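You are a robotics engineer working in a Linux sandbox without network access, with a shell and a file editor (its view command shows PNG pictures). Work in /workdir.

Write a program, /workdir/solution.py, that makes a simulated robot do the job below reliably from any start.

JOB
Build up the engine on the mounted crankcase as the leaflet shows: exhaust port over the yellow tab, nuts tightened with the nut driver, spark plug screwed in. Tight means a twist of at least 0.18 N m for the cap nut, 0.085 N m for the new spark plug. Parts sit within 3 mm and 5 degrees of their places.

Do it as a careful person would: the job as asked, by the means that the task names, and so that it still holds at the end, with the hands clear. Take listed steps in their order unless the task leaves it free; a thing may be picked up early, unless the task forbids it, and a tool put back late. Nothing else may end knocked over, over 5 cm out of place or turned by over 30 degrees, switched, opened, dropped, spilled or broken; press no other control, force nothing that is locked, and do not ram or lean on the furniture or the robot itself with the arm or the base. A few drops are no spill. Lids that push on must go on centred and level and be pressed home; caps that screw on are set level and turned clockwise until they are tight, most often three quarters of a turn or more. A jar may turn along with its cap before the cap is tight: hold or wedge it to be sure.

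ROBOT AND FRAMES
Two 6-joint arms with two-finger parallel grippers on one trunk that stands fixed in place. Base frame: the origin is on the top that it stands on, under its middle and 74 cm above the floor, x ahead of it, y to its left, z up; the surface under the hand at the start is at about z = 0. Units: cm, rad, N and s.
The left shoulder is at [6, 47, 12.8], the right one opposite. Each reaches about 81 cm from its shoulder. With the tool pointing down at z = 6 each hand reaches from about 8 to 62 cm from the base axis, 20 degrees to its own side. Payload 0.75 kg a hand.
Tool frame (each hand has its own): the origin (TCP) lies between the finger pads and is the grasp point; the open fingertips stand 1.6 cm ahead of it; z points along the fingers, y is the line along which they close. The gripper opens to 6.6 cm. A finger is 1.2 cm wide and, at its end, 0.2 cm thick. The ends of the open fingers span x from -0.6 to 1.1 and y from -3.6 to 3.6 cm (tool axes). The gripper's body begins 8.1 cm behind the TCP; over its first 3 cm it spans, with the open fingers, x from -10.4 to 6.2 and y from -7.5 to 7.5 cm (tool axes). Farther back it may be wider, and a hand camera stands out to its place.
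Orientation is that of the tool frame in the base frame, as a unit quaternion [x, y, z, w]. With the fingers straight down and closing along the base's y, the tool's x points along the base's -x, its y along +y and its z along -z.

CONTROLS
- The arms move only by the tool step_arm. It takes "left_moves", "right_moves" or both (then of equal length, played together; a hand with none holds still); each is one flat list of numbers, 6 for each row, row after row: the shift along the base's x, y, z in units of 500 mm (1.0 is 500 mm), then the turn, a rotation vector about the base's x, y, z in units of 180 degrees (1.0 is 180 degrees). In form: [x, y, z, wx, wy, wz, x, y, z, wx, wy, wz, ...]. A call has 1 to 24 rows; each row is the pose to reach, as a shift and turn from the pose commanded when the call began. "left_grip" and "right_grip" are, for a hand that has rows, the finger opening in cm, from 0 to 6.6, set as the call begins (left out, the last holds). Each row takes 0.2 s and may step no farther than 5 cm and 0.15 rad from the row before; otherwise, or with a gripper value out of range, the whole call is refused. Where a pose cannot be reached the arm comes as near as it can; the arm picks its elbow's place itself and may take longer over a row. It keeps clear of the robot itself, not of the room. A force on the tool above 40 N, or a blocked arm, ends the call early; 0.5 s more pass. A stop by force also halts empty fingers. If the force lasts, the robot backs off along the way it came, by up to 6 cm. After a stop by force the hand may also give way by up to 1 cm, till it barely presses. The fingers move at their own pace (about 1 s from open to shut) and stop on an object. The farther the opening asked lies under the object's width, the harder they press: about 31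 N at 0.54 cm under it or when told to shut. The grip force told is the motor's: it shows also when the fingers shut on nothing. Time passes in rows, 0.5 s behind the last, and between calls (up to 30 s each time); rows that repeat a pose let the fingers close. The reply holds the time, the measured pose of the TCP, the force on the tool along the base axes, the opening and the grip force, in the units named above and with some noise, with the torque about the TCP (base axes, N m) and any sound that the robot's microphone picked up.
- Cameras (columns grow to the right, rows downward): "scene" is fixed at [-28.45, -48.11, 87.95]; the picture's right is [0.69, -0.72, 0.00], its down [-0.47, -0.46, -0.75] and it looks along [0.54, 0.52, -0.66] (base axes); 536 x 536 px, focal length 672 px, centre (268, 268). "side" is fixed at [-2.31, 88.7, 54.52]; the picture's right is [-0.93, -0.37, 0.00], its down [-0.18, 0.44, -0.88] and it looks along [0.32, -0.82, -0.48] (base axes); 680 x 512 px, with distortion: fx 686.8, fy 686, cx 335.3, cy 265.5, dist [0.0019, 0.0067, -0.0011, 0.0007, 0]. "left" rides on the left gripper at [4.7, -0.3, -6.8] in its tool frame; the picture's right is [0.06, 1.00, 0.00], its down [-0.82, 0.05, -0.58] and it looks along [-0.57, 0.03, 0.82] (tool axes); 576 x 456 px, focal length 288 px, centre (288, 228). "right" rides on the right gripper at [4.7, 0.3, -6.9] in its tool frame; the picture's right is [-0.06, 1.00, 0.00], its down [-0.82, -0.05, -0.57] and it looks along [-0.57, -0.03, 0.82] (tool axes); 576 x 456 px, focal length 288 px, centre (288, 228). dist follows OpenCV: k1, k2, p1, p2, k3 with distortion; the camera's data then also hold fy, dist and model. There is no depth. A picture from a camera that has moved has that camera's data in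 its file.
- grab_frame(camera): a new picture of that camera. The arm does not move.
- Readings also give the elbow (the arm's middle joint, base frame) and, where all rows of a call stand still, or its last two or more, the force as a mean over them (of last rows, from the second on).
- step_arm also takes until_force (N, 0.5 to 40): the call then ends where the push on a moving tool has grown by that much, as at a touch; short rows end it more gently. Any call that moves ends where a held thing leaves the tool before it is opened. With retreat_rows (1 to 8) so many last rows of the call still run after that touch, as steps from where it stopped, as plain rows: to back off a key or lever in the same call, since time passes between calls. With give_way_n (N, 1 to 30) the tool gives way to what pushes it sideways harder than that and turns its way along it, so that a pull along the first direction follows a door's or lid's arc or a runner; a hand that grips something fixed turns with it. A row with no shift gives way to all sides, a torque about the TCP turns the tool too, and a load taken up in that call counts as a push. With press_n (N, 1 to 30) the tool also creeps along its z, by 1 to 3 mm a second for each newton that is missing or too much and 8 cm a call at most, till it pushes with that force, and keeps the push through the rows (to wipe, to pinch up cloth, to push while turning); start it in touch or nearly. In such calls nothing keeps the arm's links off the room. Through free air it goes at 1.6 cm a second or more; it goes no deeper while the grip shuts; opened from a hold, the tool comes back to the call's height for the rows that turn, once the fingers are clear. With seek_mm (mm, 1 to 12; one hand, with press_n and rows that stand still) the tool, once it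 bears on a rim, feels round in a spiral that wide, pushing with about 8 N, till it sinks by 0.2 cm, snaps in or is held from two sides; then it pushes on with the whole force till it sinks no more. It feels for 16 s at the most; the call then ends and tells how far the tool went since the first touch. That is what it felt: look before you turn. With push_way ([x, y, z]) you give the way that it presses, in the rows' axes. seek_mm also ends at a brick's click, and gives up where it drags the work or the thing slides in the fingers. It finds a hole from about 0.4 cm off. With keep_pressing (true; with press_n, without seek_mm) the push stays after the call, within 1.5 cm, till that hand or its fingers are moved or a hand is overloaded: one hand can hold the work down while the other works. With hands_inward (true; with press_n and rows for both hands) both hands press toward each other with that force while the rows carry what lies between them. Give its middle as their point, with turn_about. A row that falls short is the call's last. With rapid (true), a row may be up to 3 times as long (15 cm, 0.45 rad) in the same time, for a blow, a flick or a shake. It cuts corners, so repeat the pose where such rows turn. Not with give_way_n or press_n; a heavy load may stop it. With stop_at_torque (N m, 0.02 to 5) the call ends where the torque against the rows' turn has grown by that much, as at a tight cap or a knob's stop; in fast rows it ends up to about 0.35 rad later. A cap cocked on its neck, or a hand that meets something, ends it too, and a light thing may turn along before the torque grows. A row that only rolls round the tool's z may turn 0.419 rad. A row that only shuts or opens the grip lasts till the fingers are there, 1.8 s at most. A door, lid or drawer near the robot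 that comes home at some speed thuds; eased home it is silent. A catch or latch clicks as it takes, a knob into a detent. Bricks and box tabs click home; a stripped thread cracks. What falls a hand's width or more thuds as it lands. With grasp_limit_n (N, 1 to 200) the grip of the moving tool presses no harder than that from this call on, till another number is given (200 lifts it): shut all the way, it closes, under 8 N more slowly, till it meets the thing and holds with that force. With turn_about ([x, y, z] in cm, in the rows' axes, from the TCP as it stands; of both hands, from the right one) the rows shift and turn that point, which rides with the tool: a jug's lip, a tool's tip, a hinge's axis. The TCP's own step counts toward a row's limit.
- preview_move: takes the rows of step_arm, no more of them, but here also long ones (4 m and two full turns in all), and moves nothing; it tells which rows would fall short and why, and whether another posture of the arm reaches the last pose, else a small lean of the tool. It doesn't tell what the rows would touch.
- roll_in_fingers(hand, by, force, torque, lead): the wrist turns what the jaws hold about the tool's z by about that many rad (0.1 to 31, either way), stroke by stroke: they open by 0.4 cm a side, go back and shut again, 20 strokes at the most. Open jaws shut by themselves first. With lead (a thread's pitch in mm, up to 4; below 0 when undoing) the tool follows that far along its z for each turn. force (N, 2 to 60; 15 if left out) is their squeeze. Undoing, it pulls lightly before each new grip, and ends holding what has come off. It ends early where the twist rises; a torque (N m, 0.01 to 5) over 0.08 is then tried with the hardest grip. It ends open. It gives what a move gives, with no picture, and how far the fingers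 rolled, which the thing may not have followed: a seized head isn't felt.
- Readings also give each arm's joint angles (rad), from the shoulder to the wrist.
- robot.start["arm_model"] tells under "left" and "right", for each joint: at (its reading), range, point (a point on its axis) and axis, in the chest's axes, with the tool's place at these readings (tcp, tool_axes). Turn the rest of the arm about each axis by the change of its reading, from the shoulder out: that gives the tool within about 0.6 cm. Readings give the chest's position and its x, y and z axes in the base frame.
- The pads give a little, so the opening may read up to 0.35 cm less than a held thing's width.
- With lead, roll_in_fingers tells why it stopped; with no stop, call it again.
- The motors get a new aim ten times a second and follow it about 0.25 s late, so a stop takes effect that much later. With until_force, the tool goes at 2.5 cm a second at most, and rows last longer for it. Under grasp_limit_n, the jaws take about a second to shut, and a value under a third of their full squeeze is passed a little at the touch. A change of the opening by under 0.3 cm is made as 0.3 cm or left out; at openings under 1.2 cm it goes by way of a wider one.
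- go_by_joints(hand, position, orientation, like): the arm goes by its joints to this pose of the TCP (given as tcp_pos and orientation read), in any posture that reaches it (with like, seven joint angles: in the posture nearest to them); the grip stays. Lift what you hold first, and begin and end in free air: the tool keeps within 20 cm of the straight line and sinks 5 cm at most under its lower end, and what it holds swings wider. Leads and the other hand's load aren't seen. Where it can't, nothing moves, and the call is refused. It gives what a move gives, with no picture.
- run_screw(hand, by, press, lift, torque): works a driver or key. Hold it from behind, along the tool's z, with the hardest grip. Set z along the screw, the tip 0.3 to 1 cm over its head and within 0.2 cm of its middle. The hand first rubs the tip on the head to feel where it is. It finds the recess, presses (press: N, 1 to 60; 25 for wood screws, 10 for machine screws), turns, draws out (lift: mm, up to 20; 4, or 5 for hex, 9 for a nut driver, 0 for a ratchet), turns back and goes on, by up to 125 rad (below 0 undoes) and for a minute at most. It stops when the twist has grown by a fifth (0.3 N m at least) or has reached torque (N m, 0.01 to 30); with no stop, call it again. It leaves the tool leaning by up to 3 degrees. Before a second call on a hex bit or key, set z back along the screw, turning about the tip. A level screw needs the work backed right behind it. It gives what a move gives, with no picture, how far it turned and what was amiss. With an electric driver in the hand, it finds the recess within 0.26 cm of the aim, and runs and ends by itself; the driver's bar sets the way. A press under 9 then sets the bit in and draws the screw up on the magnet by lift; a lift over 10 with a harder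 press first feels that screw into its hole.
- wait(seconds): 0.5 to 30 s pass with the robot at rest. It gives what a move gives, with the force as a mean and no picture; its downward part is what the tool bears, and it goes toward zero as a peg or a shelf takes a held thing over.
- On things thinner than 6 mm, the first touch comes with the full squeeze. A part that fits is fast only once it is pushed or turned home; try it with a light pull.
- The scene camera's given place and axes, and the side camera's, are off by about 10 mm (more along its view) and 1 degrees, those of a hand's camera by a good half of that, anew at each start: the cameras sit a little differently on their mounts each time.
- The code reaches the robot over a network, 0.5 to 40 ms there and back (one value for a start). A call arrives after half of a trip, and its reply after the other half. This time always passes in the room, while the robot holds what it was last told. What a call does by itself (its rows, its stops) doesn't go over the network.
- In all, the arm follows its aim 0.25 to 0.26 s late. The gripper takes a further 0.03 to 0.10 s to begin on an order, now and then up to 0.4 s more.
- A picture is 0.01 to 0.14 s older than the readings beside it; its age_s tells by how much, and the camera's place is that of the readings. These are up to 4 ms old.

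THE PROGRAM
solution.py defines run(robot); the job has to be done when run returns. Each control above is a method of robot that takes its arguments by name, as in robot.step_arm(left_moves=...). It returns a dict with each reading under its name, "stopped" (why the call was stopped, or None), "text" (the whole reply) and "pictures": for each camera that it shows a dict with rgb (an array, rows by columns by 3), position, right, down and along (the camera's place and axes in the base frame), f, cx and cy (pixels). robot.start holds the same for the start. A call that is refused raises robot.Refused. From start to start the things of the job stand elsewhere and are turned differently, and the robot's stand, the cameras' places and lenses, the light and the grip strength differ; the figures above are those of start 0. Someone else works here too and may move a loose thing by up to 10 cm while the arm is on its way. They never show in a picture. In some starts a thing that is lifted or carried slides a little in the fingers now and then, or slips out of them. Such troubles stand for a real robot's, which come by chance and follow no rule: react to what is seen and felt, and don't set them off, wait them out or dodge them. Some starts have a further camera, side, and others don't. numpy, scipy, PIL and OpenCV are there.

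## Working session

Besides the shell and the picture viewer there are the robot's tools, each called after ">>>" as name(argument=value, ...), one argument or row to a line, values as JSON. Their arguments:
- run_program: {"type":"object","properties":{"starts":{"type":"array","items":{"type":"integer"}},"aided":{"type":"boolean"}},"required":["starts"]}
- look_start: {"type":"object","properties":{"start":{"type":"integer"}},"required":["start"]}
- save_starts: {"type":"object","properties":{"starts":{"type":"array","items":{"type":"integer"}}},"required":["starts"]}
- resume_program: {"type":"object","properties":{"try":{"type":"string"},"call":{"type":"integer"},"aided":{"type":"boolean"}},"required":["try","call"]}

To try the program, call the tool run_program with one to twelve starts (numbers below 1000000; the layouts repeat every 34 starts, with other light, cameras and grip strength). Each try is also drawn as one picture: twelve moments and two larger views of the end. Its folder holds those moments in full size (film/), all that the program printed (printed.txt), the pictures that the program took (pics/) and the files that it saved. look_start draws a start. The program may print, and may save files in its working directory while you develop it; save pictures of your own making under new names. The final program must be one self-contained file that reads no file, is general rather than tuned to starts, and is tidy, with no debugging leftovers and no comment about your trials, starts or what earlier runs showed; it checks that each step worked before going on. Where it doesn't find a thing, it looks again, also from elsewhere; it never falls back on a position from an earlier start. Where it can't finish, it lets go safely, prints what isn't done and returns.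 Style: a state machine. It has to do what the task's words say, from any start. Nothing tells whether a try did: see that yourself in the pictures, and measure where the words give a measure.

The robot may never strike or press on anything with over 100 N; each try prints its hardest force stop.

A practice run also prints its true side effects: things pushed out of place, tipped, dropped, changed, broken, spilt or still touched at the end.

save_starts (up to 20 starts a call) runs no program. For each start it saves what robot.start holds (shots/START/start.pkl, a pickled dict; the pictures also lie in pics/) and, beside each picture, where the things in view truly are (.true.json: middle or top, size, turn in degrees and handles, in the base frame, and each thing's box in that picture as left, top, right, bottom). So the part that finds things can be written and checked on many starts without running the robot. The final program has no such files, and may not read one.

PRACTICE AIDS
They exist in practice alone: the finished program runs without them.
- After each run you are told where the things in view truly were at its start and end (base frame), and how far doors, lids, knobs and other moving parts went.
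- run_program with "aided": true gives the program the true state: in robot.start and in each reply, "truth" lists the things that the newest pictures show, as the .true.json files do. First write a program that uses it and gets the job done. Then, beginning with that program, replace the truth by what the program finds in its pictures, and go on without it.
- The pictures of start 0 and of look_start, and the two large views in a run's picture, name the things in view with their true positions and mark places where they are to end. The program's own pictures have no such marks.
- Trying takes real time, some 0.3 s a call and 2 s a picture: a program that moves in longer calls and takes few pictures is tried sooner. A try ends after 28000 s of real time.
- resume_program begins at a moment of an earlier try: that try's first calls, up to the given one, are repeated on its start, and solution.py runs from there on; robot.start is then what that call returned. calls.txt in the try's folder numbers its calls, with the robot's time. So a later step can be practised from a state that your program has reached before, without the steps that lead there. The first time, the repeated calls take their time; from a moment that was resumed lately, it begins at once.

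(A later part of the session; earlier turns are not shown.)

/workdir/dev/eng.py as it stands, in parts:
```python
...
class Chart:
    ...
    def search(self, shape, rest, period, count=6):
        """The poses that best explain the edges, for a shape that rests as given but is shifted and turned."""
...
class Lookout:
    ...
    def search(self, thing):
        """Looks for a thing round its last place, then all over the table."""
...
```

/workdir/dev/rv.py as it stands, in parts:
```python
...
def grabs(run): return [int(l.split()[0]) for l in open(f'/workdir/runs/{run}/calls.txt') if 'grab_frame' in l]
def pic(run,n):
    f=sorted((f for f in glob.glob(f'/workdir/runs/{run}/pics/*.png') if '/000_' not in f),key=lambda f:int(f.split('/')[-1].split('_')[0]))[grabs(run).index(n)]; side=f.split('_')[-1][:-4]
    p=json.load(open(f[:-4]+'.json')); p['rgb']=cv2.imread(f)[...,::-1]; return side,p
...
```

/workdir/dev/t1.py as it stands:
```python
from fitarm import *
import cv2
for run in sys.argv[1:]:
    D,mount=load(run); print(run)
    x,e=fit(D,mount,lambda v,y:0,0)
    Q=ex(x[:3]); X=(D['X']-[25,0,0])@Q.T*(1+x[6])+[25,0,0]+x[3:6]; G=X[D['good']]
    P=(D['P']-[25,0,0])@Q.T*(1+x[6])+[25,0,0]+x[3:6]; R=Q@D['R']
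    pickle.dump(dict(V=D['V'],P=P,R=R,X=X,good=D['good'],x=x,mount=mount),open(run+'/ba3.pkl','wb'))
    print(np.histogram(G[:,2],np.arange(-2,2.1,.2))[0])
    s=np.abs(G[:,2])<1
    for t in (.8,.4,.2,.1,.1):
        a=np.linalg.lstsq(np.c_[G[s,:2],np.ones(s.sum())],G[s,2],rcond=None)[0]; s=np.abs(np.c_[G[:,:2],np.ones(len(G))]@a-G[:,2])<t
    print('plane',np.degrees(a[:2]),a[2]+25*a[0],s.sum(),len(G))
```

```bash
cd /workdir; seg(){ echo "--- $1 $2"; awk "/XDROP $2/,/XGIVEUP|== advance/" runs/022_start$1/log.txt | grep -v -E " miss |anchor|probe|look$|sound" | cut -c1-170 | head -$3; }; seg 1 barrel 45; seg 3 barrel 40; seg 26 "head gasket" 40
```

```text
--- 1 barrel
[158 311s] XDROP barrel row 4 of 13 [20.09  5.58  8.52] 15.211
[160 314s] TROUBLE the right arm was stopped on its way
[160 314s] == recover fit the barrel
[163 317s] == find fit the barrel
[168 329s]    truth [22.4, 2.3, 3.0] [0.0, 6.0] yaw 14.0 tilt 90 mine [20.23  5.85  2.7 ]
[171 334s]    truth [22.4, 2.3, 3.0] [0.0, 6.0] yaw 14.0 tilt 90 mine [20.23  5.85  2.7 ]
[171 334s] leaning 0.167 [20.54  5.61  2.28] 1.072
[171 334s] confirm barrel 0.142 66.42 tint -0.157 [ 0.64  0.05 -0.02] [ 0.02  0.08 -1.88]
[171 334s] == search fit the barrel
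[209 396s] located peg board 1.222 0.933
[209 396s] located gasket rest 1.063 0.776
[209 396s] located driver stand 1.065 0.801
[209 396s] located barrel 0.905 0.55
[212 413s]    truth [22.4, 2.3, 3.0] [0.0, 6.0] yaw 14.0 tilt 90 mine [31.95  1.78  7.36]
[216 421s]    truth [22.4, 2.3, 3.0] [0.0, 6.0] yaw 14.0 tilt 90 mine [31.95  1.78  7.36]
[216 421s] leaning 0.524 [31.83  1.79  7.2 ] 0.038
[216 421s] confirm barrel 0.526 246.144 tint 1.0 [-0.    0.01 -0.  ] [ 0.11  0.05 -0.08]
[216 421s] == decide fit the barrel
[216 421s] off seat [ 0.01  0.02 -5.42] [-0.08  0.21  0.38]
[216 421s] == take fit the barrel
[216 421s] TROUBLE no hand can take the barrel as it lies
[216 421s] == recover fit the barrel
[218 424s] == find fit the barrel
[222 431s]    truth [22.4, 2.3, 3.0] [0.0, 6.0] yaw 14.0 tilt 90 mine [31.82  1.8   7.2 ]
[224 437s]    regain [ 0.    0.55 -1.11  0.18  0.56  0.23]
[227 439s]    truth [22.4, 2.3, 3.0] [0.0, 6.0] yaw 14.0 tilt 90 mine [31.82  1.8   7.2 ]
[227 439s] leaning 0.521 [31.79  1.88  7.1 ] 3.274
[227 439s] confirm barrel 0.524 245.376 tint 1.0 [ 0. -0.  0.] [-0.05 -0.01  0.02]
[227 439s] == decide fit the barrel
[227 439s] off seat [-0.03  0.24 -5.51] [ 3.04  0.39 -0.06]
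[227 439s] == take fit the barrel
[227 439s] TROUBLE no hand can take the barrel as it lies
[227 439s] == recover fit the barrel
[229 442s] == find fit the barrel
[233 450s]    truth [22.4, 2.3, 3.0] [0.0, 6.0] yaw 14.0 tilt 90 mine [31.79  1.88  7.1 ]
[237 457s]    truth [22.4, 2.3, 3.0] [0.0, 6.0] yaw 14.0 tilt 90 mine [31.79  1.88  7.1 ]
[237 457s] leaning 0.506 [31.79  1.88  7.13] 2.641
[237 457s] confirm barrel 0.508 237.526 tint 1.0 [ 0. -0.  0.] [-0.01 -0.    0.01]
[237 457s] == decide fit the barrel
[237 457s] off seat [-0.02  0.21 -5.49] [2.45 0.27 0.12]
[237 457s] == take fit the barrel
[237 457s] TROUBLE no hand can take the barrel as it lies
[237 457s] == recover fit the barrel
[239 459s] == give_up fit the barrel
[239 459s] XGIVEUP fit the barrel
--- 3 barrel
[158 299s] XDROP barrel row 1 of 4 [35.51 10.15  3.89] 0.965
[160 303s] TROUBLE the left arm was stopped on its way
[160 303s] == recover fit the barrel
[164 307s] == find fit the barrel
[167 311s]    truth [34.2, 17.2, 3.9] [0.0, 7.7] yaw 8.0 tilt 83 mine [35.58 10.23  2.7 ]
[169 314s]    truth [34.2, 17.2, 3.9] [0.0, 7.7] yaw 8.0 tilt 83 mine [35.58 10.23  2.7 ]
[169 314s] leaning 0.087 [35.84  9.92  3.33] 9.796
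[169 314s] confirm barrel 0.092 42.857 tint -0.082 [-0.04  0.7   0.03] [-0.    0.04  4.88]
[169 314s] == search fit the barrel
[206 375s] located peg board 1.239 0.911
[206 375s] located gasket rest 1.183 0.869
[206 375s] located driver stand 1.152 0.86
[206 375s] located barrel 1.12 0.75
[209 393s]    truth [34.2, 17.2, 3.9] [0.0, 7.7] yaw 8.0 tilt 83 mine [32.17 -3.43  7.31]
[213 400s]    truth [34.2, 17.2, 3.9] [0.0, 7.7] yaw 8.0 tilt 83 mine [32.17 -3.43  7.31]
[213 400s] leaning 0.599 [32.13 -3.36  7.24] 0.838
[213 400s] confirm barrel 0.598 279.751 tint 1.0 [-0.    0.01  0.01] [ 0.09 -0.01 -0.08]
[213 400s] == decide fit the barrel
[213 400s] off seat [-0.06  0.02 -5.29] [0.8  0.57 0.43]
[213 400s] == take fit the barrel
[213 400s] TROUBLE no hand can take the barrel as it lies
[213 400s] == recover fit the barrel
[215 403s] == find fit the barrel
[219 411s]    truth [34.2, 17.2, 3.9] [0.0, 7.7] yaw 8.0 tilt 83 mine [32.13 -3.35  7.24]
[223 418s]    truth [34.2, 17.2, 3.9] [0.0, 7.7] yaw 8.0 tilt 83 mine [32.13 -3.35  7.24]
[223 418s] leaning 0.598 [32.19 -3.36  7.15] 0.32
[223 418s] confirm barrel 0.589 275.787 tint 1.0 [0.01 0.   0.  ] [-0.   -0.05  0.03]
[223 418s] == decide fit the barrel
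[223 418s] off seat [ 0.02 -0.01 -5.38] [0.29 0.22 0.48]
[223 418s] == take fit the barrel
[223 418s] TROUBLE no hand can take the barrel as it lies
[223 418s] == recover fit the barrel
[225 421s] == give_up fit the barrel
[225 421s] XGIVEUP fit the barrel
--- 26 head gasket
[245 441s] XDROP head gasket row 3 of 10 [39.3   6.33 12.2 ] 7.827
[247 445s] TROUBLE the left arm was stopped on its way
[247 445s] == recover fit the head gasket
[250 449s] == find fit the head gasket
[252 453s]    truth [39.6, 5.4, 0.1] [0.0, 0.2] yaw -32.0 tilt 0 mine [39.44  6.12  0.07]
[254 457s]    truth [39.6, 5.4, 0.1] [0.0, 0.2] yaw -32.0 tilt 0 mine [39.44  6.12  0.07]
[254 457s] leaning 0.337 [39.03  5.8  -0.05] 2.745
[254 457s] confirm head gasket 0.332 154.217 tint 1.0 [-0.41 -0.31  0.  ] [-0.15 -0.04  1.29]
[254 457s] == search fit the head gasket
[256 461s]    truth [39.6, 5.4, 0.1] [0.0, 0.2] yaw -32.0 tilt 0 mine [39.44  6.12  0.07]
[258 465s]    truth [39.6, 5.4, 0.1] [0.0, 0.2] yaw -32.0 tilt 0 mine [39.44  6.12  0.07]
[261 472s]    truth [39.6, 5.4, 0.1] [0.0, 0.2] yaw -32.0 tilt 0 mine [39.44  6.12  0.07]
[261 472s] located gasket rest 1.214 0.956
[261 472s] located head gasket 1.357 0.999
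[264 478s]    truth [39.6, 5.4, 0.1] [0.0, 0.2] yaw -32.0 tilt 0 mine [39.04  5.8   0.02]
[266 482s]    truth [39.6, 5.4, 0.1] [0.0, 0.2] yaw -32.0 tilt 0 mine [39.04  5.8   0.02]
[266 482s] leaning 0.989 [39.04  5.81  0.01] 0.958
[266 482s] confirm head gasket 0.996 462.0 tint 1.0 [ 0.    0.   -0.06] [ 0.22 -0.3  -0.03]
[266 482s] == decide fit the head gasket
[266 482s] off seat [  7.55  13.5  -15.28] [  0.27  -0.21 -31.37]
[266 482s] == take fit the head gasket
[266 482s] plan left 3.177 5.9 1.674 tilts 0.373 0.0 False
[268 503s]    truth [39.6, 5.4, 0.1] [0.0, 0.2] yaw -32.0 tilt 0 mine [39.04  5.81  0.01]
[268 503s] confirm head gasket 0.991 230.0 tint 1.0 [-0.01 -0.02  0.02] [ 0.02 -0.13 -0.05]
[272 508s] gripped 5.82 5.9 [ 0.18 -0.04  0.2 ] [-1.7  1.8  8.9]
[274 510s]    truth [39.6, 5.7, 1.9] [1.8, 2.0] yaw -32.0 tilt 0 mine [38.99  6.04  1.91]
[274 510s] in hand [-0.07  0.    0.05] [-0.08 -0.12  0.54] 0.998 209.587 5.82
[274 510s] == put fit the head gasket
[274 510s] carry 0.923
[277 514s]    truth [27.8, 8.6, 2.3] [2.2, 2.4] yaw -91.0 tilt 0 mine [27.16  8.99  2.19]
[277 514s] in hand [-0.01 -0.   -0.  ] [-0.03 -0.14  0.08] 0.99 208.0 5.82
[280 518s] released [ 0.07 -0.06  0.06]
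[282 521s] == find fit the head gasket
[284 524s]    truth [27.7, 8.6, 0.1] [0.0, 0.2] yaw -90.0 tilt 0 mine [27.    9.    0.07]
[286 527s]    truth [27.7, 8.6, 0.1] [0.0, 0.2] yaw -90.0 tilt 0 mine [27.    9.    0.07]
[286 527s] leaning 0.989 [27.09  8.95 -0.01] 0.807
[286 527s] confirm head gasket 0.987 458.0 tint 1.0 [ 0.   -0.   -0.08] [-0.21 -0.2   0.06]
[286 527s] == decide fit the head gasket
[286 527s] off seat [ -4.39  16.63 -15.3 ] [-0.24 -0.18  0.02]
[286 527s] == take fit the head gasket
```

```bash
cd /workdir/dev; cat ../mont.py | head -20; cat > /tmp/a.py <<'EOF'
from rv import *
ims=[]
for run,ns in (('022_start1',(168,171)),('022_start3',(167,169))):
    g=grabs(run)
    for n in ns:
        n=min(g,key=lambda k:abs(k-n)); ims.append(pic(run,n)[1]['rgb'][...,::-1])
cv2.imwrite('/workdir/view/a.png',np.vstack([np.hstack(ims[:2]),np.hstack(ims[2:])]))
EOF
cp /tmp/a.py t1.py; python3 t1.py; cd ..; awk "/XDROP head gasket/,/XGIVEUP/" runs/022_start26/log.txt | grep -v -E " miss |anchor|probe|look$|sound" | cut -c1-170 | tail -n +41 | grep -E "plan|TROUB|released|==" | head -50
```

```text
import sys, glob, numpy as np, cv2
def mont(files,out,cols=3,scale=1.0,crop=None):
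    ims=[]
    for f in files:
        im=cv2.imread(f) if isinstance(f,str) else f
        if crop: im=im[crop[1]:crop[3],crop[0]:crop[2]]
        im=cv2.resize(im,None,fx=scale,fy=scale,interpolation=cv2.INTER_CUBIC)
        if isinstance(f,str): cv2.putText(im,f.split('/')[-1][:-4],(3,15),0,0.5,(0,0,255),1)
        ims.append(im)
    h=max(i.shape[0] for i in ims); w=max(i.shape[1] for i in ims)
    ims=[cv2.copyMakeBorder(i,0,h-i.shape[0],0,w-i.shape[1],0) for i in ims]
    while len(ims)%cols: ims.append(np.zeros_like(ims[0]))
    cv2.imwrite(out,np.vstack([np.hstack(ims[r:r+cols]) for r in range(0,len(ims),cols)]))
if __name__=='__main__':
    mont(sys.argv[4:],sys.argv[1],int(sys.argv[2]),float(sys.argv[3]))
[286 527s] plan left 2.937 5.9 1.674 tilts 0.288 0.0 False
[295 558s] == put fit the head gasket
[301 565s] released [-0.05  0.08 -0.08]
[303 568s] == find fit the head gasket
[307 573s] == decide fit the head gasket
[307 573s] == take fit the head gasket
[307 573s] plan left 2.862 5.9 1.674 tilts 0.382 0.0 False
[315 610s] == put fit the head gasket
[321 616s] released [ 0.02 -0.02  0.1 ]
[323 619s] == find fit the head gasket
[327 626s] == decide fit the head gasket
[327 626s] == take fit the head gasket
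[327 626s] plan left 2.77 5.9 1.674 tilts 0.024 0.0 False
[337 653s] == put fit the head gasket
[345 661s] released [ 0.02  0.05 -0.01]
[347 664s] == find fit the head gasket
[351 672s] == decide fit the head gasket
[351 672s] == take fit the head gasket
[351 672s] TROUBLE no hand can take the head gasket as it lies
[351 672s] == recover fit the head gasket
[353 675s] == give_up fit the head gasket
```

View /workdir/view/a.png

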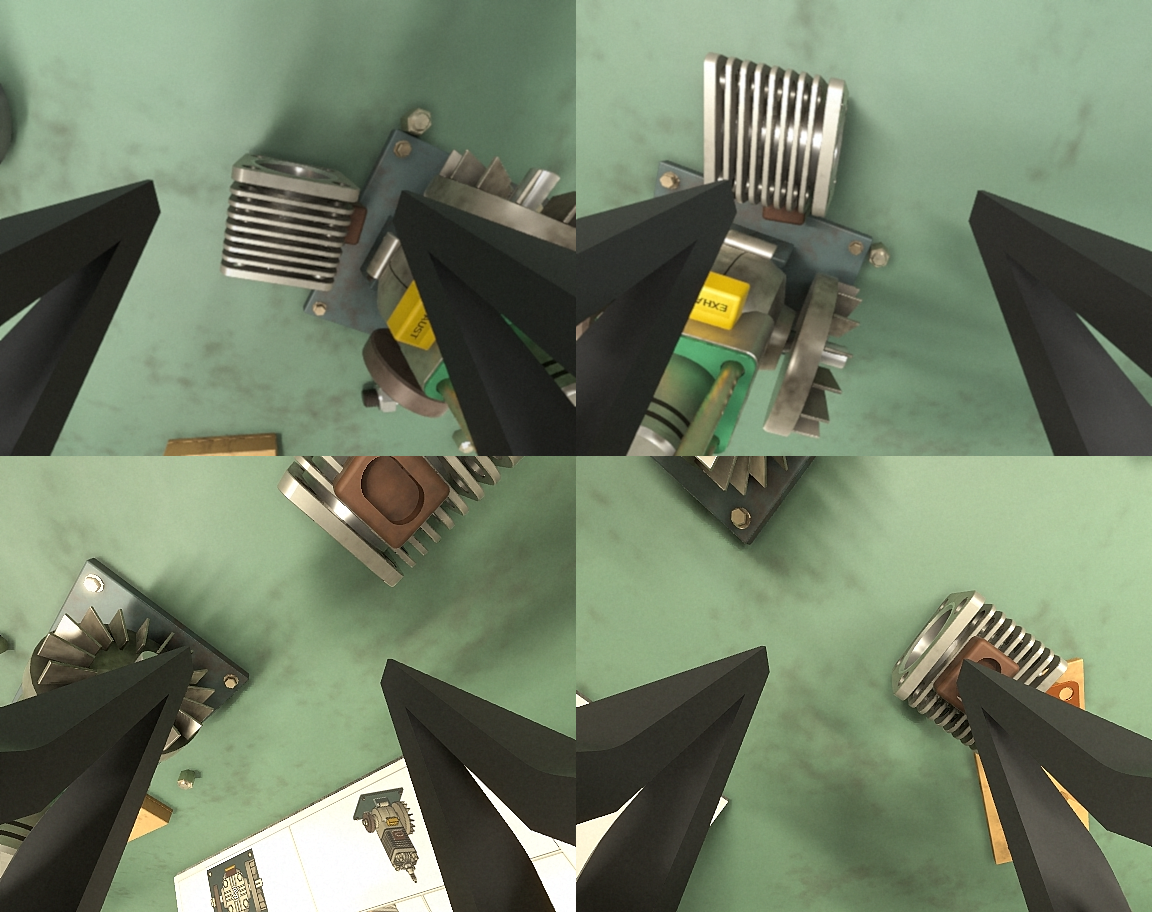

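```bash
cd /workdir; cat src/c_view* src/e_outline*
```

```text
# ----------------------------------------------------------------------------- pictures

FOCAL, CENTRE, COLUMNS, ROWS = 288.0, vec(287.5, 227.5), 576, 456
LENS = np.array([[FOCAL, 0, CENTRE[0]], [0, FOCAL, CENTRE[1]], [0, 0, 1]])
PIXELS = np.stack(np.meshgrid(np.arange(COLUMNS), np.arange(ROWS)), -1).astype(np.float32)
TIP_Z = 1.6
TIP = vec(0.35, 0, TIP_Z)


def hand_at(point, yaw, pitch=0.0, lean=0.0):
    """The tool pose that has the middle of the fingertips at a point."""
    R = pointing_down(yaw, pitch, lean)
    return Pose(point - R @ TIP, R)


def pivot(angle):
    """A turn about the line between the fingertips, in the tool's frame."""
    return Pose(TIP, turn(angle * Y)) @ Pose(-TIP)


def camera_pose(picture):
    u, _, vt = np.linalg.svd(np.array([picture["right"], picture["down"], picture["along"]], float).T)
    return Pose(picture["position"], u @ vt)


def project(camera, points):
    local = camera.local(points)
    return FOCAL * local[..., :2] / np.maximum(local[..., 2:], 0.5) + CENTRE


def sample(image, pixels):
    """The image's values at pixel places (rows by columns by 2)."""
    pixels = np.asarray(pixels, np.float32)
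    return cv2.remap(image, pixels[..., 0], pixels[..., 1], cv2.INTER_LINEAR, borderMode=cv2.BORDER_REPLICATE)


def finger_edges(width, side):
    """Start and end of a finger's three outer edges as its camera sees them (tool frame)."""
    inner, outer = side * width / 2, side * (width / 2 + 0.11)
    top, low = vec(0.854, inner, TIP_Z), vec(-0.161, inner, TIP_Z)
    back = vec(0.854, outer, TIP_Z)
    along_back, along_low = vec(0.191, side * 0.467, -1), vec(-0.36, side * 0.1, -1)
    return [(back + 0.15 * along_back, back + 3.0 * along_back),
            (low + 0.2 * (top - low), top + 0.15 * (low - top)),
            (low + 4.5 * along_low, low + 0.2 * along_low)]


class View:
    """A picture of a hand camera, with the arm's posture when it was taken."""

    def __init__(self, arm, picture):
        self.arm, self.width = arm, arm.width
        self.rgb = np.ascontiguousarray(picture["rgb"], np.uint8)
        self.read, self.given = arm.read.moved(-arm.bias), camera_pose(picture)
        self.place()

    def place(self, margin=5):
        """Takes the camera's pose and the fingers' outline from the arm's calibration."""
        self.q = self.arm.ideal_joints(self.given @ self.arm.mount.inv())
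        self.tool, self.camera = self.arm.tool_at(self.q), self.arm.camera_at(self.q)
        hidden = np.zeros((ROWS, COLUMNS), np.uint8)
        for side in (-1, 1):
            (back, far_back), _, (far_low, low) = (project(self.arm.camera_on_tool(), np.array(edge))
                                                   for edge in finger_edges(self.width, side))
            knuckle = far_back + 0.15 * (far_back - back)
            outline = [back - 0.06 * (far_back - back), knuckle, knuckle + (side * 200, -12), knuckle + (side * 900, 200),
                       low + 4 * (far_low - low), low - 0.05 * (far_low - low)]
            cv2.fillPoly(hidden, [np.round(outline).astype(np.int32)], 1)
        self.free = 1 - cv2.dilate(hidden, np.ones((2 * margin + 1,) * 2, np.uint8))
        self.free[[0, 1, -2, -1]] = self.free[:, [0, 1, -2, -1]] = 0

    def project(self, points):
        return project(self.camera, points)

    def shows(self, pixels):
        column, row = np.moveaxis(np.clip(np.round(pixels), 0, (COLUMNS - 1, ROWS - 1)).astype(int), -1, 0)
        return self.free[row, column] > 0

    def rays(self, pixels):
        return unit(np.concatenate([(pixels - CENTRE) / FOCAL, np.ones_like(pixels[..., :1])], -1) @ self.camera.R.T)

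    def weight(self):
        """How well each pixel shows the table: steeply from above is best."""
        steep = np.maximum(-self.rays(PIXELS[4::8, 4::8])[..., 2] - 0.45, 0).astype(np.float32) / 0.55
        return cv2.resize(steep, (COLUMNS, ROWS)) * self.free

    def colours(self, points):
        """The logarithms of the colours at points."""
        return np.log(sample(self.rgb, self.project(points)[None])[0] + 12.0)

    def paint(self, image, points, value):
        """Fills what the hull of some points covers."""
        points = points[self.camera.local(points)[:, 2] > 1]
        if len(points) > 2:
            cv2.fillConvexPoly(image, cv2.convexHull(self.project(points).round().astype(np.int32)), value)


def find_edges(image, pixels, normals, reach, polarity=0):
    """How far along each normal the best edge lies, and its contrast. Polarity 1 asks for dark to light."""
    steps = np.arange(-reach - 1.5, reach + 1.6, 0.5)
    along = normals[:, ::-1] * (1, -1)
    profile = sum(sample(image, (pixels + k * along)[:, None] + steps[:, None] * normals[:, None]).astype(np.float32)
                  for k in (-1, 0, 1)) / 3
    rise = profile[:, 4:] - profile[:, :-4]
    contrast = np.maximum(polarity * rise.mean(-1), 0) if polarity else np.sqrt((rise ** 2).mean(-1))
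    left, middle, right = contrast[:, :-2], contrast[:, 1:-1], contrast[:, 2:]
    steps = steps[3:-3]
    score = np.where((middle >= left) & (middle > right), np.sqrt(middle) * np.exp(-0.5 * (steps / reach) ** 2), 0)
    pick = np.arange(len(pixels)), score.argmax(1)
    bend = np.minimum(left[pick] - 2 * middle[pick] + right[pick], -1e-3)
    return steps[pick[1]] + np.clip(0.25 * (left[pick] - right[pick]) / bend, -0.3, 0.3), middle[pick] * (score[pick] > 0)


def image_normals(camera, points, tangents):
    pixels = project(camera, points)
    along = unit(project(camera, points + 0.05 * tangents) - pixels)
    return pixels, along[:, ::-1] * (1, -1)


def pixel_gradient(camera, points):
    """How the pixel of each point moves with the point (n by 2 by 3)."""
    local = camera.local(points)
    depth = np.maximum(local[:, 2], 0.5)[:, None]
    return FOCAL / depth[..., None] * (camera.R.T[:2] - (local[:, :2] / depth)[..., None] * camera.R[:, 2])


# ----------------------------------------------------------------------------- shapes and their outlines


class Fit(collections.namedtuple("Fit", "pose share count")):
    """A pose, the share of the visible outline that pictures bear out there, and the number of such points."""

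    @property
    def merit(self):
        return self.share * self.count

    @property
    def trust(self):
        return self.merit / (self.count + 30)


def ring(radius, z, corners=24, centre=(0, 0)):
    """A regular polygon whose sides touch a circle; one side faces +y."""
    angles = np.pi / 2 + (np.arange(corners) + 0.5) * 2 * np.pi / corners
    return np.c_[centre + radius / np.cos(np.pi / corners) * np.c_[np.cos(angles), np.sin(angles)], np.full(corners, z)]


def square(half_x, half_y, z, rounding=0.0):
    if not rounding:
        return ring(1, z, 4) * (half_x, half_y, 1)
    points = ring(rounding, z)
    return points + np.sign(points) * (half_x - rounding, half_y - rounding, 0)


def block(low, high):
    """A box as a solid."""
    middle, half = np.add(low, high) / 2, np.subtract(high, low) / 2
    return [middle + square(half[0], half[1], z) for z in (-half[2], half[2])]


def turned(*profile, corners=24, centre=(0, 0)):
    """The solids between successive (radius, height) pairs."""
    rings = [ring(radius, z, corners, centre) for radius, z in profile]
    return list(zip(rings, rings[1:]))


class Shape:
    """Convex solids, each between a lower and an upper ring of corners, and flat rings drawn on them as marks.

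    Mute solids hide what lies behind them, but their own edges are not looked for.
    """

    def __init__(self, solids=(), marks=(), mute=(), gap=0.15):
        edges, self.planes = [], []
        for k, (low, high) in enumerate([*solids, *mute]):
            ahead = np.roll(low, -1, 0), np.roll(high, -1, 0)
            sides = unit(np.cross(ahead[0] - low, high - low))
            caps = [sign * unit(np.cross(rim, after).sum(0)) for sign, rim, after in zip((-1, 1), (low, high), ahead)]
            normals = np.r_[sides, caps]
            self.planes.append((normals, (normals * np.r_[low, low[:1], high[:1]]).sum(1)))
            if k < len(solids):
                edges += zip(low, high, np.roll(sides, 1, 0), sides)
                for rim, after, cap in zip((low, high), ahead, caps):
                    edges += zip(rim, after, sides, itertools.repeat(cap))
        for mark in marks:
            edges += zip(mark, np.roll(mark, -1, 0), itertools.repeat(Z), itertools.repeat(-Z))
        samples, run = [], 0.0
        for start, end, one, other in edges:
            length = norm(end - start)
            samples += [(start + (end - start) * along / length, unit(end - start), one, other)
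                        for along in np.arange((gap / 2 - run) % gap, length, gap)]
            run += length
        self.samples = np.array(samples).reshape(-1, 4, 3)

    def hides(self, points, eye):
        hidden = np.zeros(len(points), bool)
        for normals, offsets in self.planes:
            depth, rate = offsets - 0.02 - points @ normals.T, (eye - points) @ normals.T + 1e-9
            cut = depth / rate
            hidden |= np.where(rate < 0, cut, 0).max(1) < np.where(rate > 0, cut, 1).min(1)
        return hidden

    def outline(self, eye):
        """The points and tangents of the edges that show from an eye (in the shape's own frame)."""
        points, tangents, one, other = self.samples.transpose(1, 0, 2)
        facing = [((eye - points) * normals).sum(1) > 0 for normals in (one, other)]
        shown = np.flatnonzero(np.where((one * other).sum(1) < 0.9, facing[0] | facing[1], facing[0] != facing[1]))
        shown = shown[~self.hides(points[shown], eye)]
        return points[shown], tangents[shown]


def match_outline(view, shape, pose, reach):
    """The outline's visible points with their normals in the picture, and the edges found along these."""
    points, tangents = shape.outline(pose.local(view.camera.p))
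    points = pose(points)
    pixels, normals = image_normals(view.camera, points, tangents @ pose.R.T)
    shown = view.shows(pixels) & view.shows(pixels + min(reach, 3) * normals) & view.shows(pixels - min(reach, 3) * normals)
    if not shown.any():
        return points[:0], normals[:0], np.zeros(0), np.zeros(0)
    return (points[shown], normals[shown], *find_edges(view.rgb, pixels[shown], normals[shown], reach))


def fit_outline(views, shape, pose, spread, reaches=(6, 4, 2.5, 2), axes=np.eye(3)):
    """Moves a thing's pose till its outline lies on the edges in the views.

    spread is how far the pose may be off: shifts along and turns about the given axes.
    """
    frame = np.kron(np.eye(2), axes)
    first, stiffness = pose, frame / np.maximum(spread, 1e-4) ** 2 @ frame.T
    for reach in reaches:
        rates, offsets, strong = [], [], []
        for view in views:
            points, normals, found, contrast = match_outline(view, shape, pose, reach)
            moves = np.einsum("ni,nij->nj", normals, pixel_gradient(view.camera, points))
            rates.append(np.c_[moves, np.cross(points - pose.p, moves)])
            offsets.append(found)
            strong.append(np.clip((contrast - 4) / 12, 0, 1))
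        rates, offsets, strong = map(np.concatenate, (rates, offsets, strong))
        if len(offsets) < 12:
            return Fit(first, 0.0, 0.0)
        change, drift = np.zeros(6), first.to(pose)
        for scale in (reach, reach / 2, reach / 3, reach / 4):
            weight = strong / (1 + ((offsets - rates @ change) / scale) ** 2) ** 2 / max(scale, 1) ** 2
            change = np.linalg.solve(rates.T * weight @ rates + stiffness, rates.T * weight @ offsets - stiffness @ drift)
        pose = pose.moved(change[:3], change[3:])
    borne = strong * (abs(offsets - rates @ change) < 1.2)
    return Fit(pose, float(borne.mean()), float(borne.sum()))
```

```bash
cd /workdir; seg(){ echo "--- $1 $2"; awk "/XDROP $2/,/XGIVEUP|== advance/" runs/022_start$1/log.txt | grep -v -E " miss |anchor|probe|look$|sound|== |lead " | cut -c1-150 | head -$3; }; seg 12 "cap nut 1" 16; seg 18 "cap nut 2" 40; seg 23 "head row" 28; seg 31 "base gasket" 22
```

```text
--- 12 cap nut 1
[312 553s] XDROP cap nut 1 row 2 of 5 [ 26.98 -20.52   8.46] 1.243
[314 555s] TROUBLE the right arm was stopped on its way
[321 565s]    truth [27.2, -20.7, 0.7] [0.0, 1.5] yaw 18.0 tilt 0 mine [ 27.22 -20.42   0.81]
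[325 572s]    truth [27.2, -20.7, 0.7] [0.0, 1.5] yaw 18.0 tilt 0 mine [ 27.22 -20.42   0.81]
[325 572s] located cap nut 1 0.76 0.845
[325 572s] end 194.614 0.0 0.29
[325 572s] end 175.862 0.348 0.0
[325 572s] confirm cap nut 1 0.826 243.529 tint 0.0 [-0.01  0.    0.03] [0.01 0.16 0.1 ]
[325 572s] off seat [  2.37 -15.5  -17.23] [-0.16  0.59  1.42]
[325 572s] TROUBLE no hand can take the cap nut 1 as it lies
[331 610s]    truth [27.2, -20.7, 0.7] [0.0, 1.5] yaw 18.0 tilt 0 mine [ 27.   -20.48   0.79]
[335 617s]    truth [27.2, -20.7, 0.7] [0.0, 1.5] yaw 18.0 tilt 0 mine [ 27.   -20.48   0.79]
[335 617s] located cap nut 1 0.732 0.823
[335 617s] end 200.272 0.0 0.273
[335 617s] end 147.581 0.357 0.0
[335 617s] confirm cap nut 1 0.829 244.645 tint 0.0 [-0.   -0.    0.03] [-0.08  0.   -0.14]
--- 18 cap nut 2
[341 580s] XDROP cap nut 2 row 1 of 8 [ 31.59 -25.7    5.52] 1.331
[343 582s] TROUBLE the right arm was stopped on its way
[348 588s]    truth [25.5, -25.9, 0.7] [0.0, 1.5] yaw -54.0 tilt 0 mine [ 30.76 -26.29   0.78]
[350 591s]    truth [25.5, -25.9, 0.7] [0.0, 1.5] yaw -54.0 tilt 0 mine [ 30.76 -26.29   0.78]
[350 591s] located cap nut 2 0.129 0.191
[352 595s]    truth [25.5, -25.9, 0.7] [0.0, 1.5] yaw -54.0 tilt 0 mine [ 30.76 -26.29   0.78]
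[354 596s]    truth [25.5, -25.9, 0.7] [0.0, 1.5] yaw -54.0 tilt 0 mine [ 30.76 -26.29   0.78]
[356 601s]    truth [25.5, -25.9, 0.7] [0.0, 1.5] yaw -54.0 tilt 0 mine [ 30.76 -26.29   0.78]
[356 601s] located peg board 1.237 0.959
[358 606s]    truth [24.6, -33.9, 0.7] [0.0, 1.5] yaw -51.0 tilt 0 mine [ 25.72 -26.05   0.72]
[360 610s]    truth [24.6, -33.9, 0.7] [0.0, 1.5] yaw -51.0 tilt 0 mine [ 25.72 -26.05   0.72]
[360 610s] located cap nut 2 0.002 0.015
[363 616s]    truth [43.4, -39.1, 0.7] [0.0, 1.5] yaw 125.0 tilt 0 mine [ 36.16 -32.41   2.33]
[365 619s]    truth [43.4, -39.1, 0.7] [0.0, 1.5] yaw 125.0 tilt 0 mine [ 36.16 -32.41   2.33]
[365 619s] located cap nut 2 0.55 0.619
[365 619s] end 144.111 0.0 0.093
[365 619s] end 100.064 0.357 0.0
[365 619s] confirm cap nut 2 0.608 231.571 tint 0.0 [ 0.   -0.   -0.01] [ 0.16  0.02 -1.38]
[365 619s] off seat [  2.56 -31.08 -15.8 ] [ 0.44  0.3  -7.18]
[365 619s] plan right 1.305 1.3 0.0 tilts 14.665 15.056 True
[368 631s]    truth [43.4, -39.1, 0.7] [0.0, 1.5] yaw 125.0 tilt 0 mine [ 36.68 -31.9    2.29]
[368 631s] confirm cap nut 2 0.326 69.483 tint 0.0 [ 0.02  0.13 -0.  ] [ 0.52 -0.19  8.75]
[372 636s] gripped 0.0 1.3 [-0.02 -0.    0.1 ] [1.9 1.1 3. ]
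[372 636s] TROUBLE the fingers did not close on the cap nut 2 as they should
[378 645s]    truth [43.4, -39.1, 0.7] [0.0, 1.5] yaw 125.0 tilt 0 mine [ 36.7  -31.78   2.29]
[380 649s]    truth [43.4, -39.1, 0.7] [0.0, 1.5] yaw 125.0 tilt 0 mine [ 36.7  -31.78   2.29]
[380 649s] located cap nut 2 0.414 0.49
[380 649s] end 84.216 0.0 0.117
[380 649s] end 74.329 0.324 0.0
[380 649s] confirm cap nut 2 0.493 176.037 tint 0.0 [-0.   -0.01  0.  ] [-0.17 -0.06 -0.41]
[380 649s] off seat [  2.61 -31.05 -15.79] [-0.05  0.16  6.82]
[380 649s] plan right 1.274 1.3 0.0 tilts 14.844 15.056 True
[383 656s]    truth [43.4, -39.1, 0.7] [0.0, 1.5] yaw 125.0 tilt 0 mine [ 36.72 -31.87   2.3 ]
[383 656s] confirm cap nut 2 0.346 65.383 tint 0.0 [ 0.1  -0.04  0.  ] [-0.12 -0.08 -5.49]
[386 661s] gripped 0.0 1.3 [ 0.03 -0.02  0.02] [ 0.5 -0.3  4. ]
[386 661s] TROUBLE the fingers did not close on the cap nut 2 as they should
[392 670s]    truth [43.4, -39.1, 0.7] [0.0, 1.5] yaw 125.0 tilt 0 mine [ 36.82 -31.9    2.31]
[394 674s]    truth [43.4, -39.1, 0.7] [0.0, 1.5] yaw 125.0 tilt 0 mine [ 36.82 -31.9    2.31]
[394 674s] located cap nut 2 0.473 0.55
[394 674s] end 105.665 0.0 0.132
--- 23 head row
[266 444s] XDROP head row 6 of 8 [18.77 28.98 20.69] 0.317
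[268 446s] TROUBLE the left arm was stopped on its way
[273 452s]    truth [18.6, 29.0, 1.3] [0.0, 2.6] yaw 33.0 tilt 0 mine [18.78 28.9   1.31]
[275 456s]    truth [18.6, 29.0, 1.3] [0.0, 2.6] yaw 33.0 tilt 0 mine [18.78 28.9   1.31]
[275 456s] leaning 0.513 [18.97 28.82  1.3 ] 12.621
[275 456s] confirm head 0.467 208.802 tint 0.0 [-0.46  0.32 -0.02] [ 0.13  0.07 -1.57]
[275 456s] off seat [-13.4   26.98 -15.46] [-0.13  0.28 -5.04]
[275 456s] plan left 0.169 6.0 0.0 tilts 15.076 14.74 True
[277 459s]    truth [18.6, 29.0, 1.3] [0.0, 2.6] yaw 33.0 tilt 0 mine [18.74 28.98  1.29]
[277 459s] confirm head 0.466 112.26 tint 0.0 [0.03 0.02 0.  ] [ 0.18 -0.13 -1.36]
[281 463s]   > step_arm {} | stopped in row 2 (left hand): the force on the tool passed its limit at 50 N (the readings are from after the stop); the 
[281 463s] TROUBLE the left hand met something on its way down
[287 470s]    truth [18.7, 28.9, 1.3] [0.0, 2.6] yaw 32.0 tilt 0 mine [18.77 28.99  1.29]
[289 474s]    truth [18.7, 28.9, 1.3] [0.0, 2.6] yaw 32.0 tilt 0 mine [18.77 28.99  1.29]
[289 474s] leaning 0.483 [18.7  29.12  1.32] 11.044
[289 474s] confirm head 0.464 207.355 tint 0.0 [ 0.23 -0.44 -0.05] [-0.02  0.13  0.93]
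[289 474s] off seat [-13.33  26.91 -15.49] [-0.28  0.35 -6.89]
[289 474s] plan left 0.168 6.0 0.0 tilts 14.963 14.74 True
[292 480s]    truth [18.7, 28.9, 1.3] [0.0, 2.6] yaw 32.0 tilt 0 mine [18.81 28.91  1.26]
[292 480s] confirm head 0.47 112.275 tint 0.0 [-0.01 -0.    0.  ] [ 0.02 -0.02  1.91]
[297 486s]   > step_arm {} | stopped in row 2 (left hand): the force on the tool passed its limit at 50 N (the readings are from after the stop); the 
[297 486s] TROUBLE the left hand met something on its way down
[303 492s]    truth [18.7, 28.9, 1.3] [0.0, 2.6] yaw 32.0 tilt 0 mine [18.8  28.91  1.26]
[305 496s]    truth [18.7, 28.9, 1.3] [0.0, 2.6] yaw 32.0 tilt 0 mine [18.8  28.91  1.26]
[305 496s] leaning 0.492 [18.79 28.75  1.31] 8.468
[305 496s] confirm head 0.451 202.127 tint 0.0 [ 0.06  0.37 -0.05] [0.01 0.14 0.52]
[305 496s] off seat [-13.32  26.93 -15.48] [-0.25  0.35 -6.79]
[305 496s] plan left 0.277 6.0 0.0 tilts 15.008 14.74 True
--- 31 base gasket
[85 194s] XDROP base gasket row 3 of 15 [34.56 31.89  8.09] 0.349
[87 197s] TROUBLE the left arm was stopped on its way
[92 203s]    truth [34.6, 31.6, 1.7] [1.7, 1.8] yaw -107.0 tilt 0 mine [34.58 31.66  0.07]
[94 206s]    truth [34.6, 31.6, 1.7] [1.7, 1.8] yaw -107.0 tilt 0 mine [34.58 31.66  0.07]
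[94 206s] leaning 0.323 [34.37 31.67  1.39] 24.813
[94 206s] confirm base gasket 0.246 116.108 tint 0.82 [-0.07 -0.03  0.06] [-0.   -0.    0.96]
[96 210s]    truth [34.6, 31.6, 1.7] [1.7, 1.8] yaw -107.0 tilt 0 mine [34.58 31.66  0.07]
[98 214s]    truth [34.6, 31.6, 1.7] [1.7, 1.8] yaw -107.0 tilt 0 mine [34.58 31.66  0.07]
[101 222s]    truth [34.6, 31.6, 1.7] [1.7, 1.8] yaw -107.0 tilt 0 mine [34.58 31.66  0.07]
[101 222s] located gasket rest 0.777 0.684
[101 222s] located base gasket 1.358 0.999
[103 227s]    truth [34.6, 31.6, 1.7] [1.7, 1.8] yaw -107.0 tilt 0 mine [34.63 31.73  1.7 ]
[105 230s]    truth [34.6, 31.6, 1.7] [1.7, 1.8] yaw -107.0 tilt 0 mine [34.63 31.73  1.7 ]
[105 230s] leaning 0.996 [34.64 31.72  1.74] 0.441
[105 230s] confirm base gasket 0.996 470.0 tint 1.0 [0.   0.   0.15] [ 0.08 -0.05  0.  ]
[105 230s] off seat [17.74 24.6  -8.08] [  0.09   0.12 -17.34]
[105 230s] plan left 2.443 5.9 0.0 tilts 0.091 0.157 True
[107 234s]    truth [34.6, 31.6, 1.7] [1.7, 1.8] yaw -107.0 tilt 0 mine [34.64 31.72  1.73]
[107 234s] confirm base gasket 0.996 235.0 tint 1.0 [-0.03 -0.01  0.03] [ 0.04 -0.45 -0.15]
[111 238s]   > step_arm {} | stopped in row 1 (left hand): the force on the tool passed its limit at 49 N (the readings are from after the stop); the 
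[111 238s] TROUBLE the left hand met something on its way down
[117 246s]    truth [34.7, 31.6, 1.7] [1.7, 1.8] yaw -108.0 tilt 0 mine [34.62 31.72  1.76]
```

```bash
cd /workdir; seg(){ echo "--- $1 $2"; awk "/XDROP $2/,/XGIVEUP|== advance/" runs/022_start$1/log.txt | grep -v -E " miss |anchor|probe|look$|sound|== |lead " | cut -c1-150 | head -$3; }; seg 5 "nut driver" 22; seg 29 "nut driver" 22;  for s in 14 18 2 23 31 26; do seg $s "nut driver" 60 | grep -E "^---|XDROP|plan|gripped|in hand|released|TROUBLE|leaning" | head -12; done
```

```text
--- 5 nut driver
[511 924s] XDROP nut driver row 3 of 6 [ 36.47 -41.22  16.06] 0.483
[513 927s] TROUBLE the right arm was stopped on its way
[518 935s]    truth [30.8, -46.1, 3.2] [-0.2, 6.7] yaw 84.0 tilt 109 mine [ 35.76 -41.21   8.47]
[520 939s]    truth [30.8, -46.1, 3.2] [-0.2, 6.7] yaw 84.0 tilt 109 mine [ 35.76 -41.21   8.47]
[520 939s] leaning 0.178 [ 35.08 -40.71   8.23] 11.64
[520 939s] confirm nut driver 0.131 104.985 tint 0.158 [-0.07 -0.11  0.03] [-0.31  0.22 -4.69]
[557 1000s] located peg board 1.231 0.984
[557 1000s] located gasket rest 1.09 0.843
[557 1000s] located driver stand 1.22 0.957
[557 1000s] located nut driver 0.82 0.433
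[559 1011s]    truth [30.8, -46.1, 3.2] [-0.2, 6.7] yaw 84.0 tilt 109 mine [ 31.56 -45.92   1.4 ]
[561 1015s]    truth [30.8, -46.1, 3.2] [-0.2, 6.7] yaw 84.0 tilt 109 mine [ 31.56 -45.92   1.4 ]
[561 1015s] leaning 0.239 [ 31.66 -45.58   1.77] 93.341
[561 1015s] confirm nut driver 0.214 172.29 tint 1.0 [0.58 0.73 0.08] [-0.12  0.32  3.4 ]
[561 1015s] TROUBLE the nut driver is nowhere to be seen
[600 1077s] located peg board 1.226 0.981
[600 1077s] located gasket rest 1.105 0.851
[600 1077s] located driver stand 1.224 0.956
[600 1077s] located nut driver 0.807 0.42
[602 1090s]    truth [30.8, -46.1, 3.2] [-0.2, 6.7] yaw 84.0 tilt 109 mine [ 31.56 -45.92   1.41]
[604 1094s]    truth [30.8, -46.1, 3.2] [-0.2, 6.7] yaw 84.0 tilt 109 mine [ 31.56 -45.92   1.41]
[604 1094s] leaning 0.237 [ 31.65 -45.59   1.79] 93.586
--- 29 nut driver
[421 705s] XDROP nut driver row 1 of 3 [ 22.31 -44.22   7.2 ] 8.74
[423 707s] TROUBLE the right arm was stopped on its way
[429 715s]    truth [18.3, -51.1, 1.3] [-0.6, 3.3] yaw 9.0 tilt 90 mine [ 23.28 -45.2    8.48]
[432 720s]    truth [18.3, -51.1, 1.3] [-0.6, 3.3] yaw 9.0 tilt 90 mine [ 23.28 -45.2    8.48]
[432 720s] leaning 0.167 [ 23.68 -45.28   8.51] 17.676
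[432 720s] confirm nut driver 0.147 120.512 tint 0.092 [-0.45 -0.02  0.08] [0.25 1.28 5.76]
[435 726s]    truth [18.3, -51.1, 1.3] [-0.6, 3.3] yaw 9.0 tilt 90 mine [ 23.28 -45.2    8.48]
[439 733s]    truth [18.3, -51.1, 1.3] [-0.6, 3.3] yaw 9.0 tilt 90 mine [ 23.28 -45.2    8.48]
[444 743s]    truth [18.3, -51.1, 1.3] [-0.6, 3.3] yaw 9.0 tilt 90 mine [ 23.28 -45.2    8.48]
[444 743s] located driver stand 1.16 0.925
[444 743s] located nut driver 0.933 0.647
[446 747s]    truth [18.3, -51.1, 1.3] [-0.6, 3.3] yaw 9.0 tilt 90 mine [ 17.9  -50.71   1.34]
[448 748s]    truth [18.3, -51.1, 1.3] [-0.6, 3.3] yaw 9.0 tilt 90 mine [ 17.9  -50.71   1.34]
[448 748s] leaning 0.491 [ 17.66 -50.48   1.31] 83.317
[448 748s] confirm nut driver 0.484 400.037 tint 1.0 [-0.   -0.01  0.  ] [-0.02  0.14  0.01]
[448 748s] off seat [ -8.45 -43.97 -16.83] [81.87 15.72  5.31]
[448 748s] TROUBLE no hand can take the nut driver as it lies
[452 752s]    truth [18.3, -51.1, 1.3] [-0.6, 3.3] yaw 9.0 tilt 90 mine [ 17.66 -50.49   1.31]
[454 754s]    truth [18.3, -51.1, 1.3] [-0.6, 3.3] yaw 9.0 tilt 90 mine [ 17.66 -50.49   1.31]
[454 754s] leaning 0.466 [ 17.88 -50.54   1.53] 80.853
[454 754s] confirm nut driver 0.466 372.648 tint 1.0 [-0.12 -0.05  0.03] [0.35 0.05 0.53]
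[454 754s] off seat [ -8.48 -44.15 -16.87] [79.64 16.21  7.23]
--- 14 nut driver
[537 941s] XDROP nut driver row 6 of 25 [ 44.01 -26.63   8.19] 17.138
[539 944s] TROUBLE the right arm was stopped on its way
[548 956s] leaning 0.188 [ 43.69 -26.08   6.77] 14.874
[559 978s] leaning 0.719 [ 45.14 -27.24   1.29] 89.812
[559 978s] plan right 5.256 2.98 1.6 tilts 14.847 75.0 True
[567 992s] gripped 2.87 2.98 [ 0.04 -0.04  0.14] [ 4.  -0.3 10.9]
[569 994s] in hand [ 0.04 -0.01 -0.16] [-0.14  1.05 -0.22] 0.763 206.697 2.87
[573 1002s] in hand [ 0.01 -0.   -0.02] [-0.06  0.25 -0.01] 0.713 197.542 2.87
[584 1016s] in hand [ 0.01  0.02 -0.09] [-0.04  0.87  0.17] 0.713 199.682 2.91
[584 1016s] released [-0.19  0.06 -0.08]
--- 18 nut driver
[432 740s] XDROP nut driver row 4 of 14 [ 43.27 -32.83  11.84] 11.253
[434 742s] TROUBLE the right arm was stopped on its way
[441 752s] leaning 0.191 [ 42.82 -32.14   6.86] 4.302
[452 777s] leaning 0.687 [ 51.71 -25.64   1.36] 89.937
[452 777s] plan right 4.703 2.98 1.6 tilts 29.951 60.0 True
[459 788s] gripped 2.9 2.98 [0.09 0.03 0.09] [0.8 1.3 5.7]
[461 789s] in hand [ 0.06  0.07 -0.1 ] [-0.15  0.58  0.53] 0.838 222.867 2.9
[464 794s] in hand [0.   0.   0.01] [-0.2  -0.01 -0.14] 0.843 223.413 2.9
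[479 811s] in hand [ 0.06 -0.   -0.12] [0.11 1.23 0.05] 0.847 226.044 2.9
[479 811s] released [ 0.1  -0.16 -0.08]
--- 2 nut driver
[426 689s] XDROP nut driver row 6 of 15 [ 40.45 -26.86  14.01] 8.51
[428 692s] TROUBLE the right arm was stopped on its way
[435 702s] leaning 0.2 [ 40.86 -26.65   6.81] 8.24
[447 730s] leaning 0.732 [ 42.18 -19.45   1.28] 89.903
[447 730s] plan right 4.949 2.98 1.6 tilts 29.89 60.0 True
[454 741s] gripped 2.9 2.98 [-0.01 -0.08  0.11] [3.2 2.3 8. ]
[456 742s] in hand [ 0.05  0.   -0.09] [0.01 0.65 0.09] 0.812 240.204 2.9
[460 749s] in hand [ 0.04  0.01 -0.05] [0.07 0.36 0.09] 0.804 235.636 2.9
[473 764s] in hand [ 0.04 -0.04 -0.08] [ 0.2   0.81 -0.22] 0.791 230.272 2.9
[473 764s] released [-0.12 -0.03 -0.05]
--- 23 nut driver
[476 772s] XDROP nut driver row 5 of 14 [ 35.62 -25.47  15.51] 3.607
[478 774s] TROUBLE the right arm was stopped on its way
[486 784s] leaning 0.142 [ 35.75 -24.57   6.52] 15.628
[497 807s] leaning 0.711 [ 34.86 -34.3    1.34] 90.041
[497 807s] plan right 3.774 2.98 1.6 tilts 29.965 30.0 False
[506 825s] gripped 2.92 2.98 [0.05 0.09 0.03] [2.  2.6 6.9]
[508 826s] in hand [-0.02 -0.03  0.05] [ 0.02  0.15 -0.19] 0.66 203.317 2.92
[512 836s] in hand [ 0. -0.  0.] [-0.32 -0.01  0.15] 0.716 220.459 2.92
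[515 838s] released [0.05 0.03 0.08]
[523 856s] leaning 0.699 [15.14 12.12  1.36] 90.56
[523 856s] plan left 4.785 2.98 1.6 tilts 30.543 60.0 True
--- 31 nut driver
[453 755s] XDROP nut driver row 6 of 16 [ 32.25 -21.36  17.12] 1.747
[455 758s] TROUBLE the right arm was stopped on its way
[463 768s] leaning 0.797 [ 32.24 -21.34   6.82] 0.052
[463 768s] plan right 0.68 2.58 0.0 tilts 14.951 15.0 True
[469 782s] gripped 2.54 2.58 [-0.06 -0.06  0.  ] [-1.   0.4  8.7]
[471 783s] in hand [-0.03 -0.05  0.04] [ 0.38  0.05 -0.11] 0.657 174.684 2.54
[474 789s] in hand [-0. -0.  0.] [ 0.04 -0.05  0.09] 0.633 168.477 2.54
[488 805s] in hand [ 0.04  0.03 -0.01] [-0.22  0.25  0.12] 0.654 175.376 2.54
[488 805s] released [-0.   -0.07 -0.06]
--- 26 nut driver
[547 970s] XDROP nut driver row 1 of 15 [ 52.2  -47.     6.81] 0.414
[549 973s] TROUBLE the right arm was stopped on its way
[552 974s] in hand [-0.01 -0.05  2.93] [0.24 0.54 0.26] 0.842 180.091 2.53
[555 981s] in hand [0.06 0.   0.01] [ 0.    0.35 -0.12] 0.844 180.607 2.53
[565 994s] in hand [-0.02  0.05 -0.  ] [-0.27 -0.07 -0.03] 0.852 181.571 2.53
[565 994s] released [-0.09  0.08 -0.02]
```

```bash
cd /workdir; python3 - <<'EOF'
import glob,re,os
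for run in sorted(glob.glob('runs/0[12]*_start*')):
    f=run+'/log.txt'
    if not os.path.exists(f): continue
    step=None; ev=[]; steps=set()
    for l in open(f):
        m=re.search(r'== (\w+) (.*)',l)
        if m: step=m[2]; steps.add(step)
        if '> step_arm' in l and 'left the tool' in l: ev.append(('OUT',step))
        if 'slipped out' in l: ev.append(('slipped',step))
    if len(steps)>3: print(run[5:],len(steps),ev)
EOF
```

```text
017_start0 11 []
017_start1 12 []
017_start10 7 []
017_start11 13 []
017_start13 14 []
017_start2 6 [('OUT', 'start cap nut 1'), ('OUT', 'screw in the spark plug')]
017_start22 13 []
017_start23 8 [('OUT', 'start cap nut 2')]
017_start31 9 [('OUT', 'start cap nut 3')]
017_start5 14 []
017_start8 15 []
018_start12 15 [('OUT', 'fit the head gasket')]
018_start14 9 []
018_start18 13 []
018_start24 14 [('OUT', 'screw in the spark plug')]
018_start25 15 []
018_start3 15 []
018_start30 10 []
018_start32 14 [('OUT', 'fit the head gasket')]
018_start4 14 []
018_start6 15 []
018_start7 15 []
018_start9 15 []
020_start15 15 []
020_start16 15 []
020_start17 15 []
020_start19 15 []
020_start20 15 []
020_start21 15 [('OUT', 'fit the barrel'), ('OUT', 'fit the barrel')]
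020_start27 15 []
020_start28 15 [('OUT', 'fit the barrel'), ('OUT', 'fit the head gasket')]
020_start29 11 []
020_start30 15 []
020_start33 15 []
022_start1 10 []
022_start12 10 [('OUT', 'screw in the spark plug'), ('OUT', 'screw in the spark plug')]
022_start14 10 [('OUT', 'fit the head gasket'), ('OUT', 'start cap nut 2'), ('OUT', 'screw in the spark plug')]
022_start18 10 []
022_start2 10 []
022_start23 10 [('OUT', 'screw in the spark plug')]
022_start26 10 []
022_start29 10 []
022_start3 10 []
022_start31 10 [('OUT', 'fit the base gasket')]
022_start5 10 []
022_start8 10 [('OUT', 'fit the barrel')]
```

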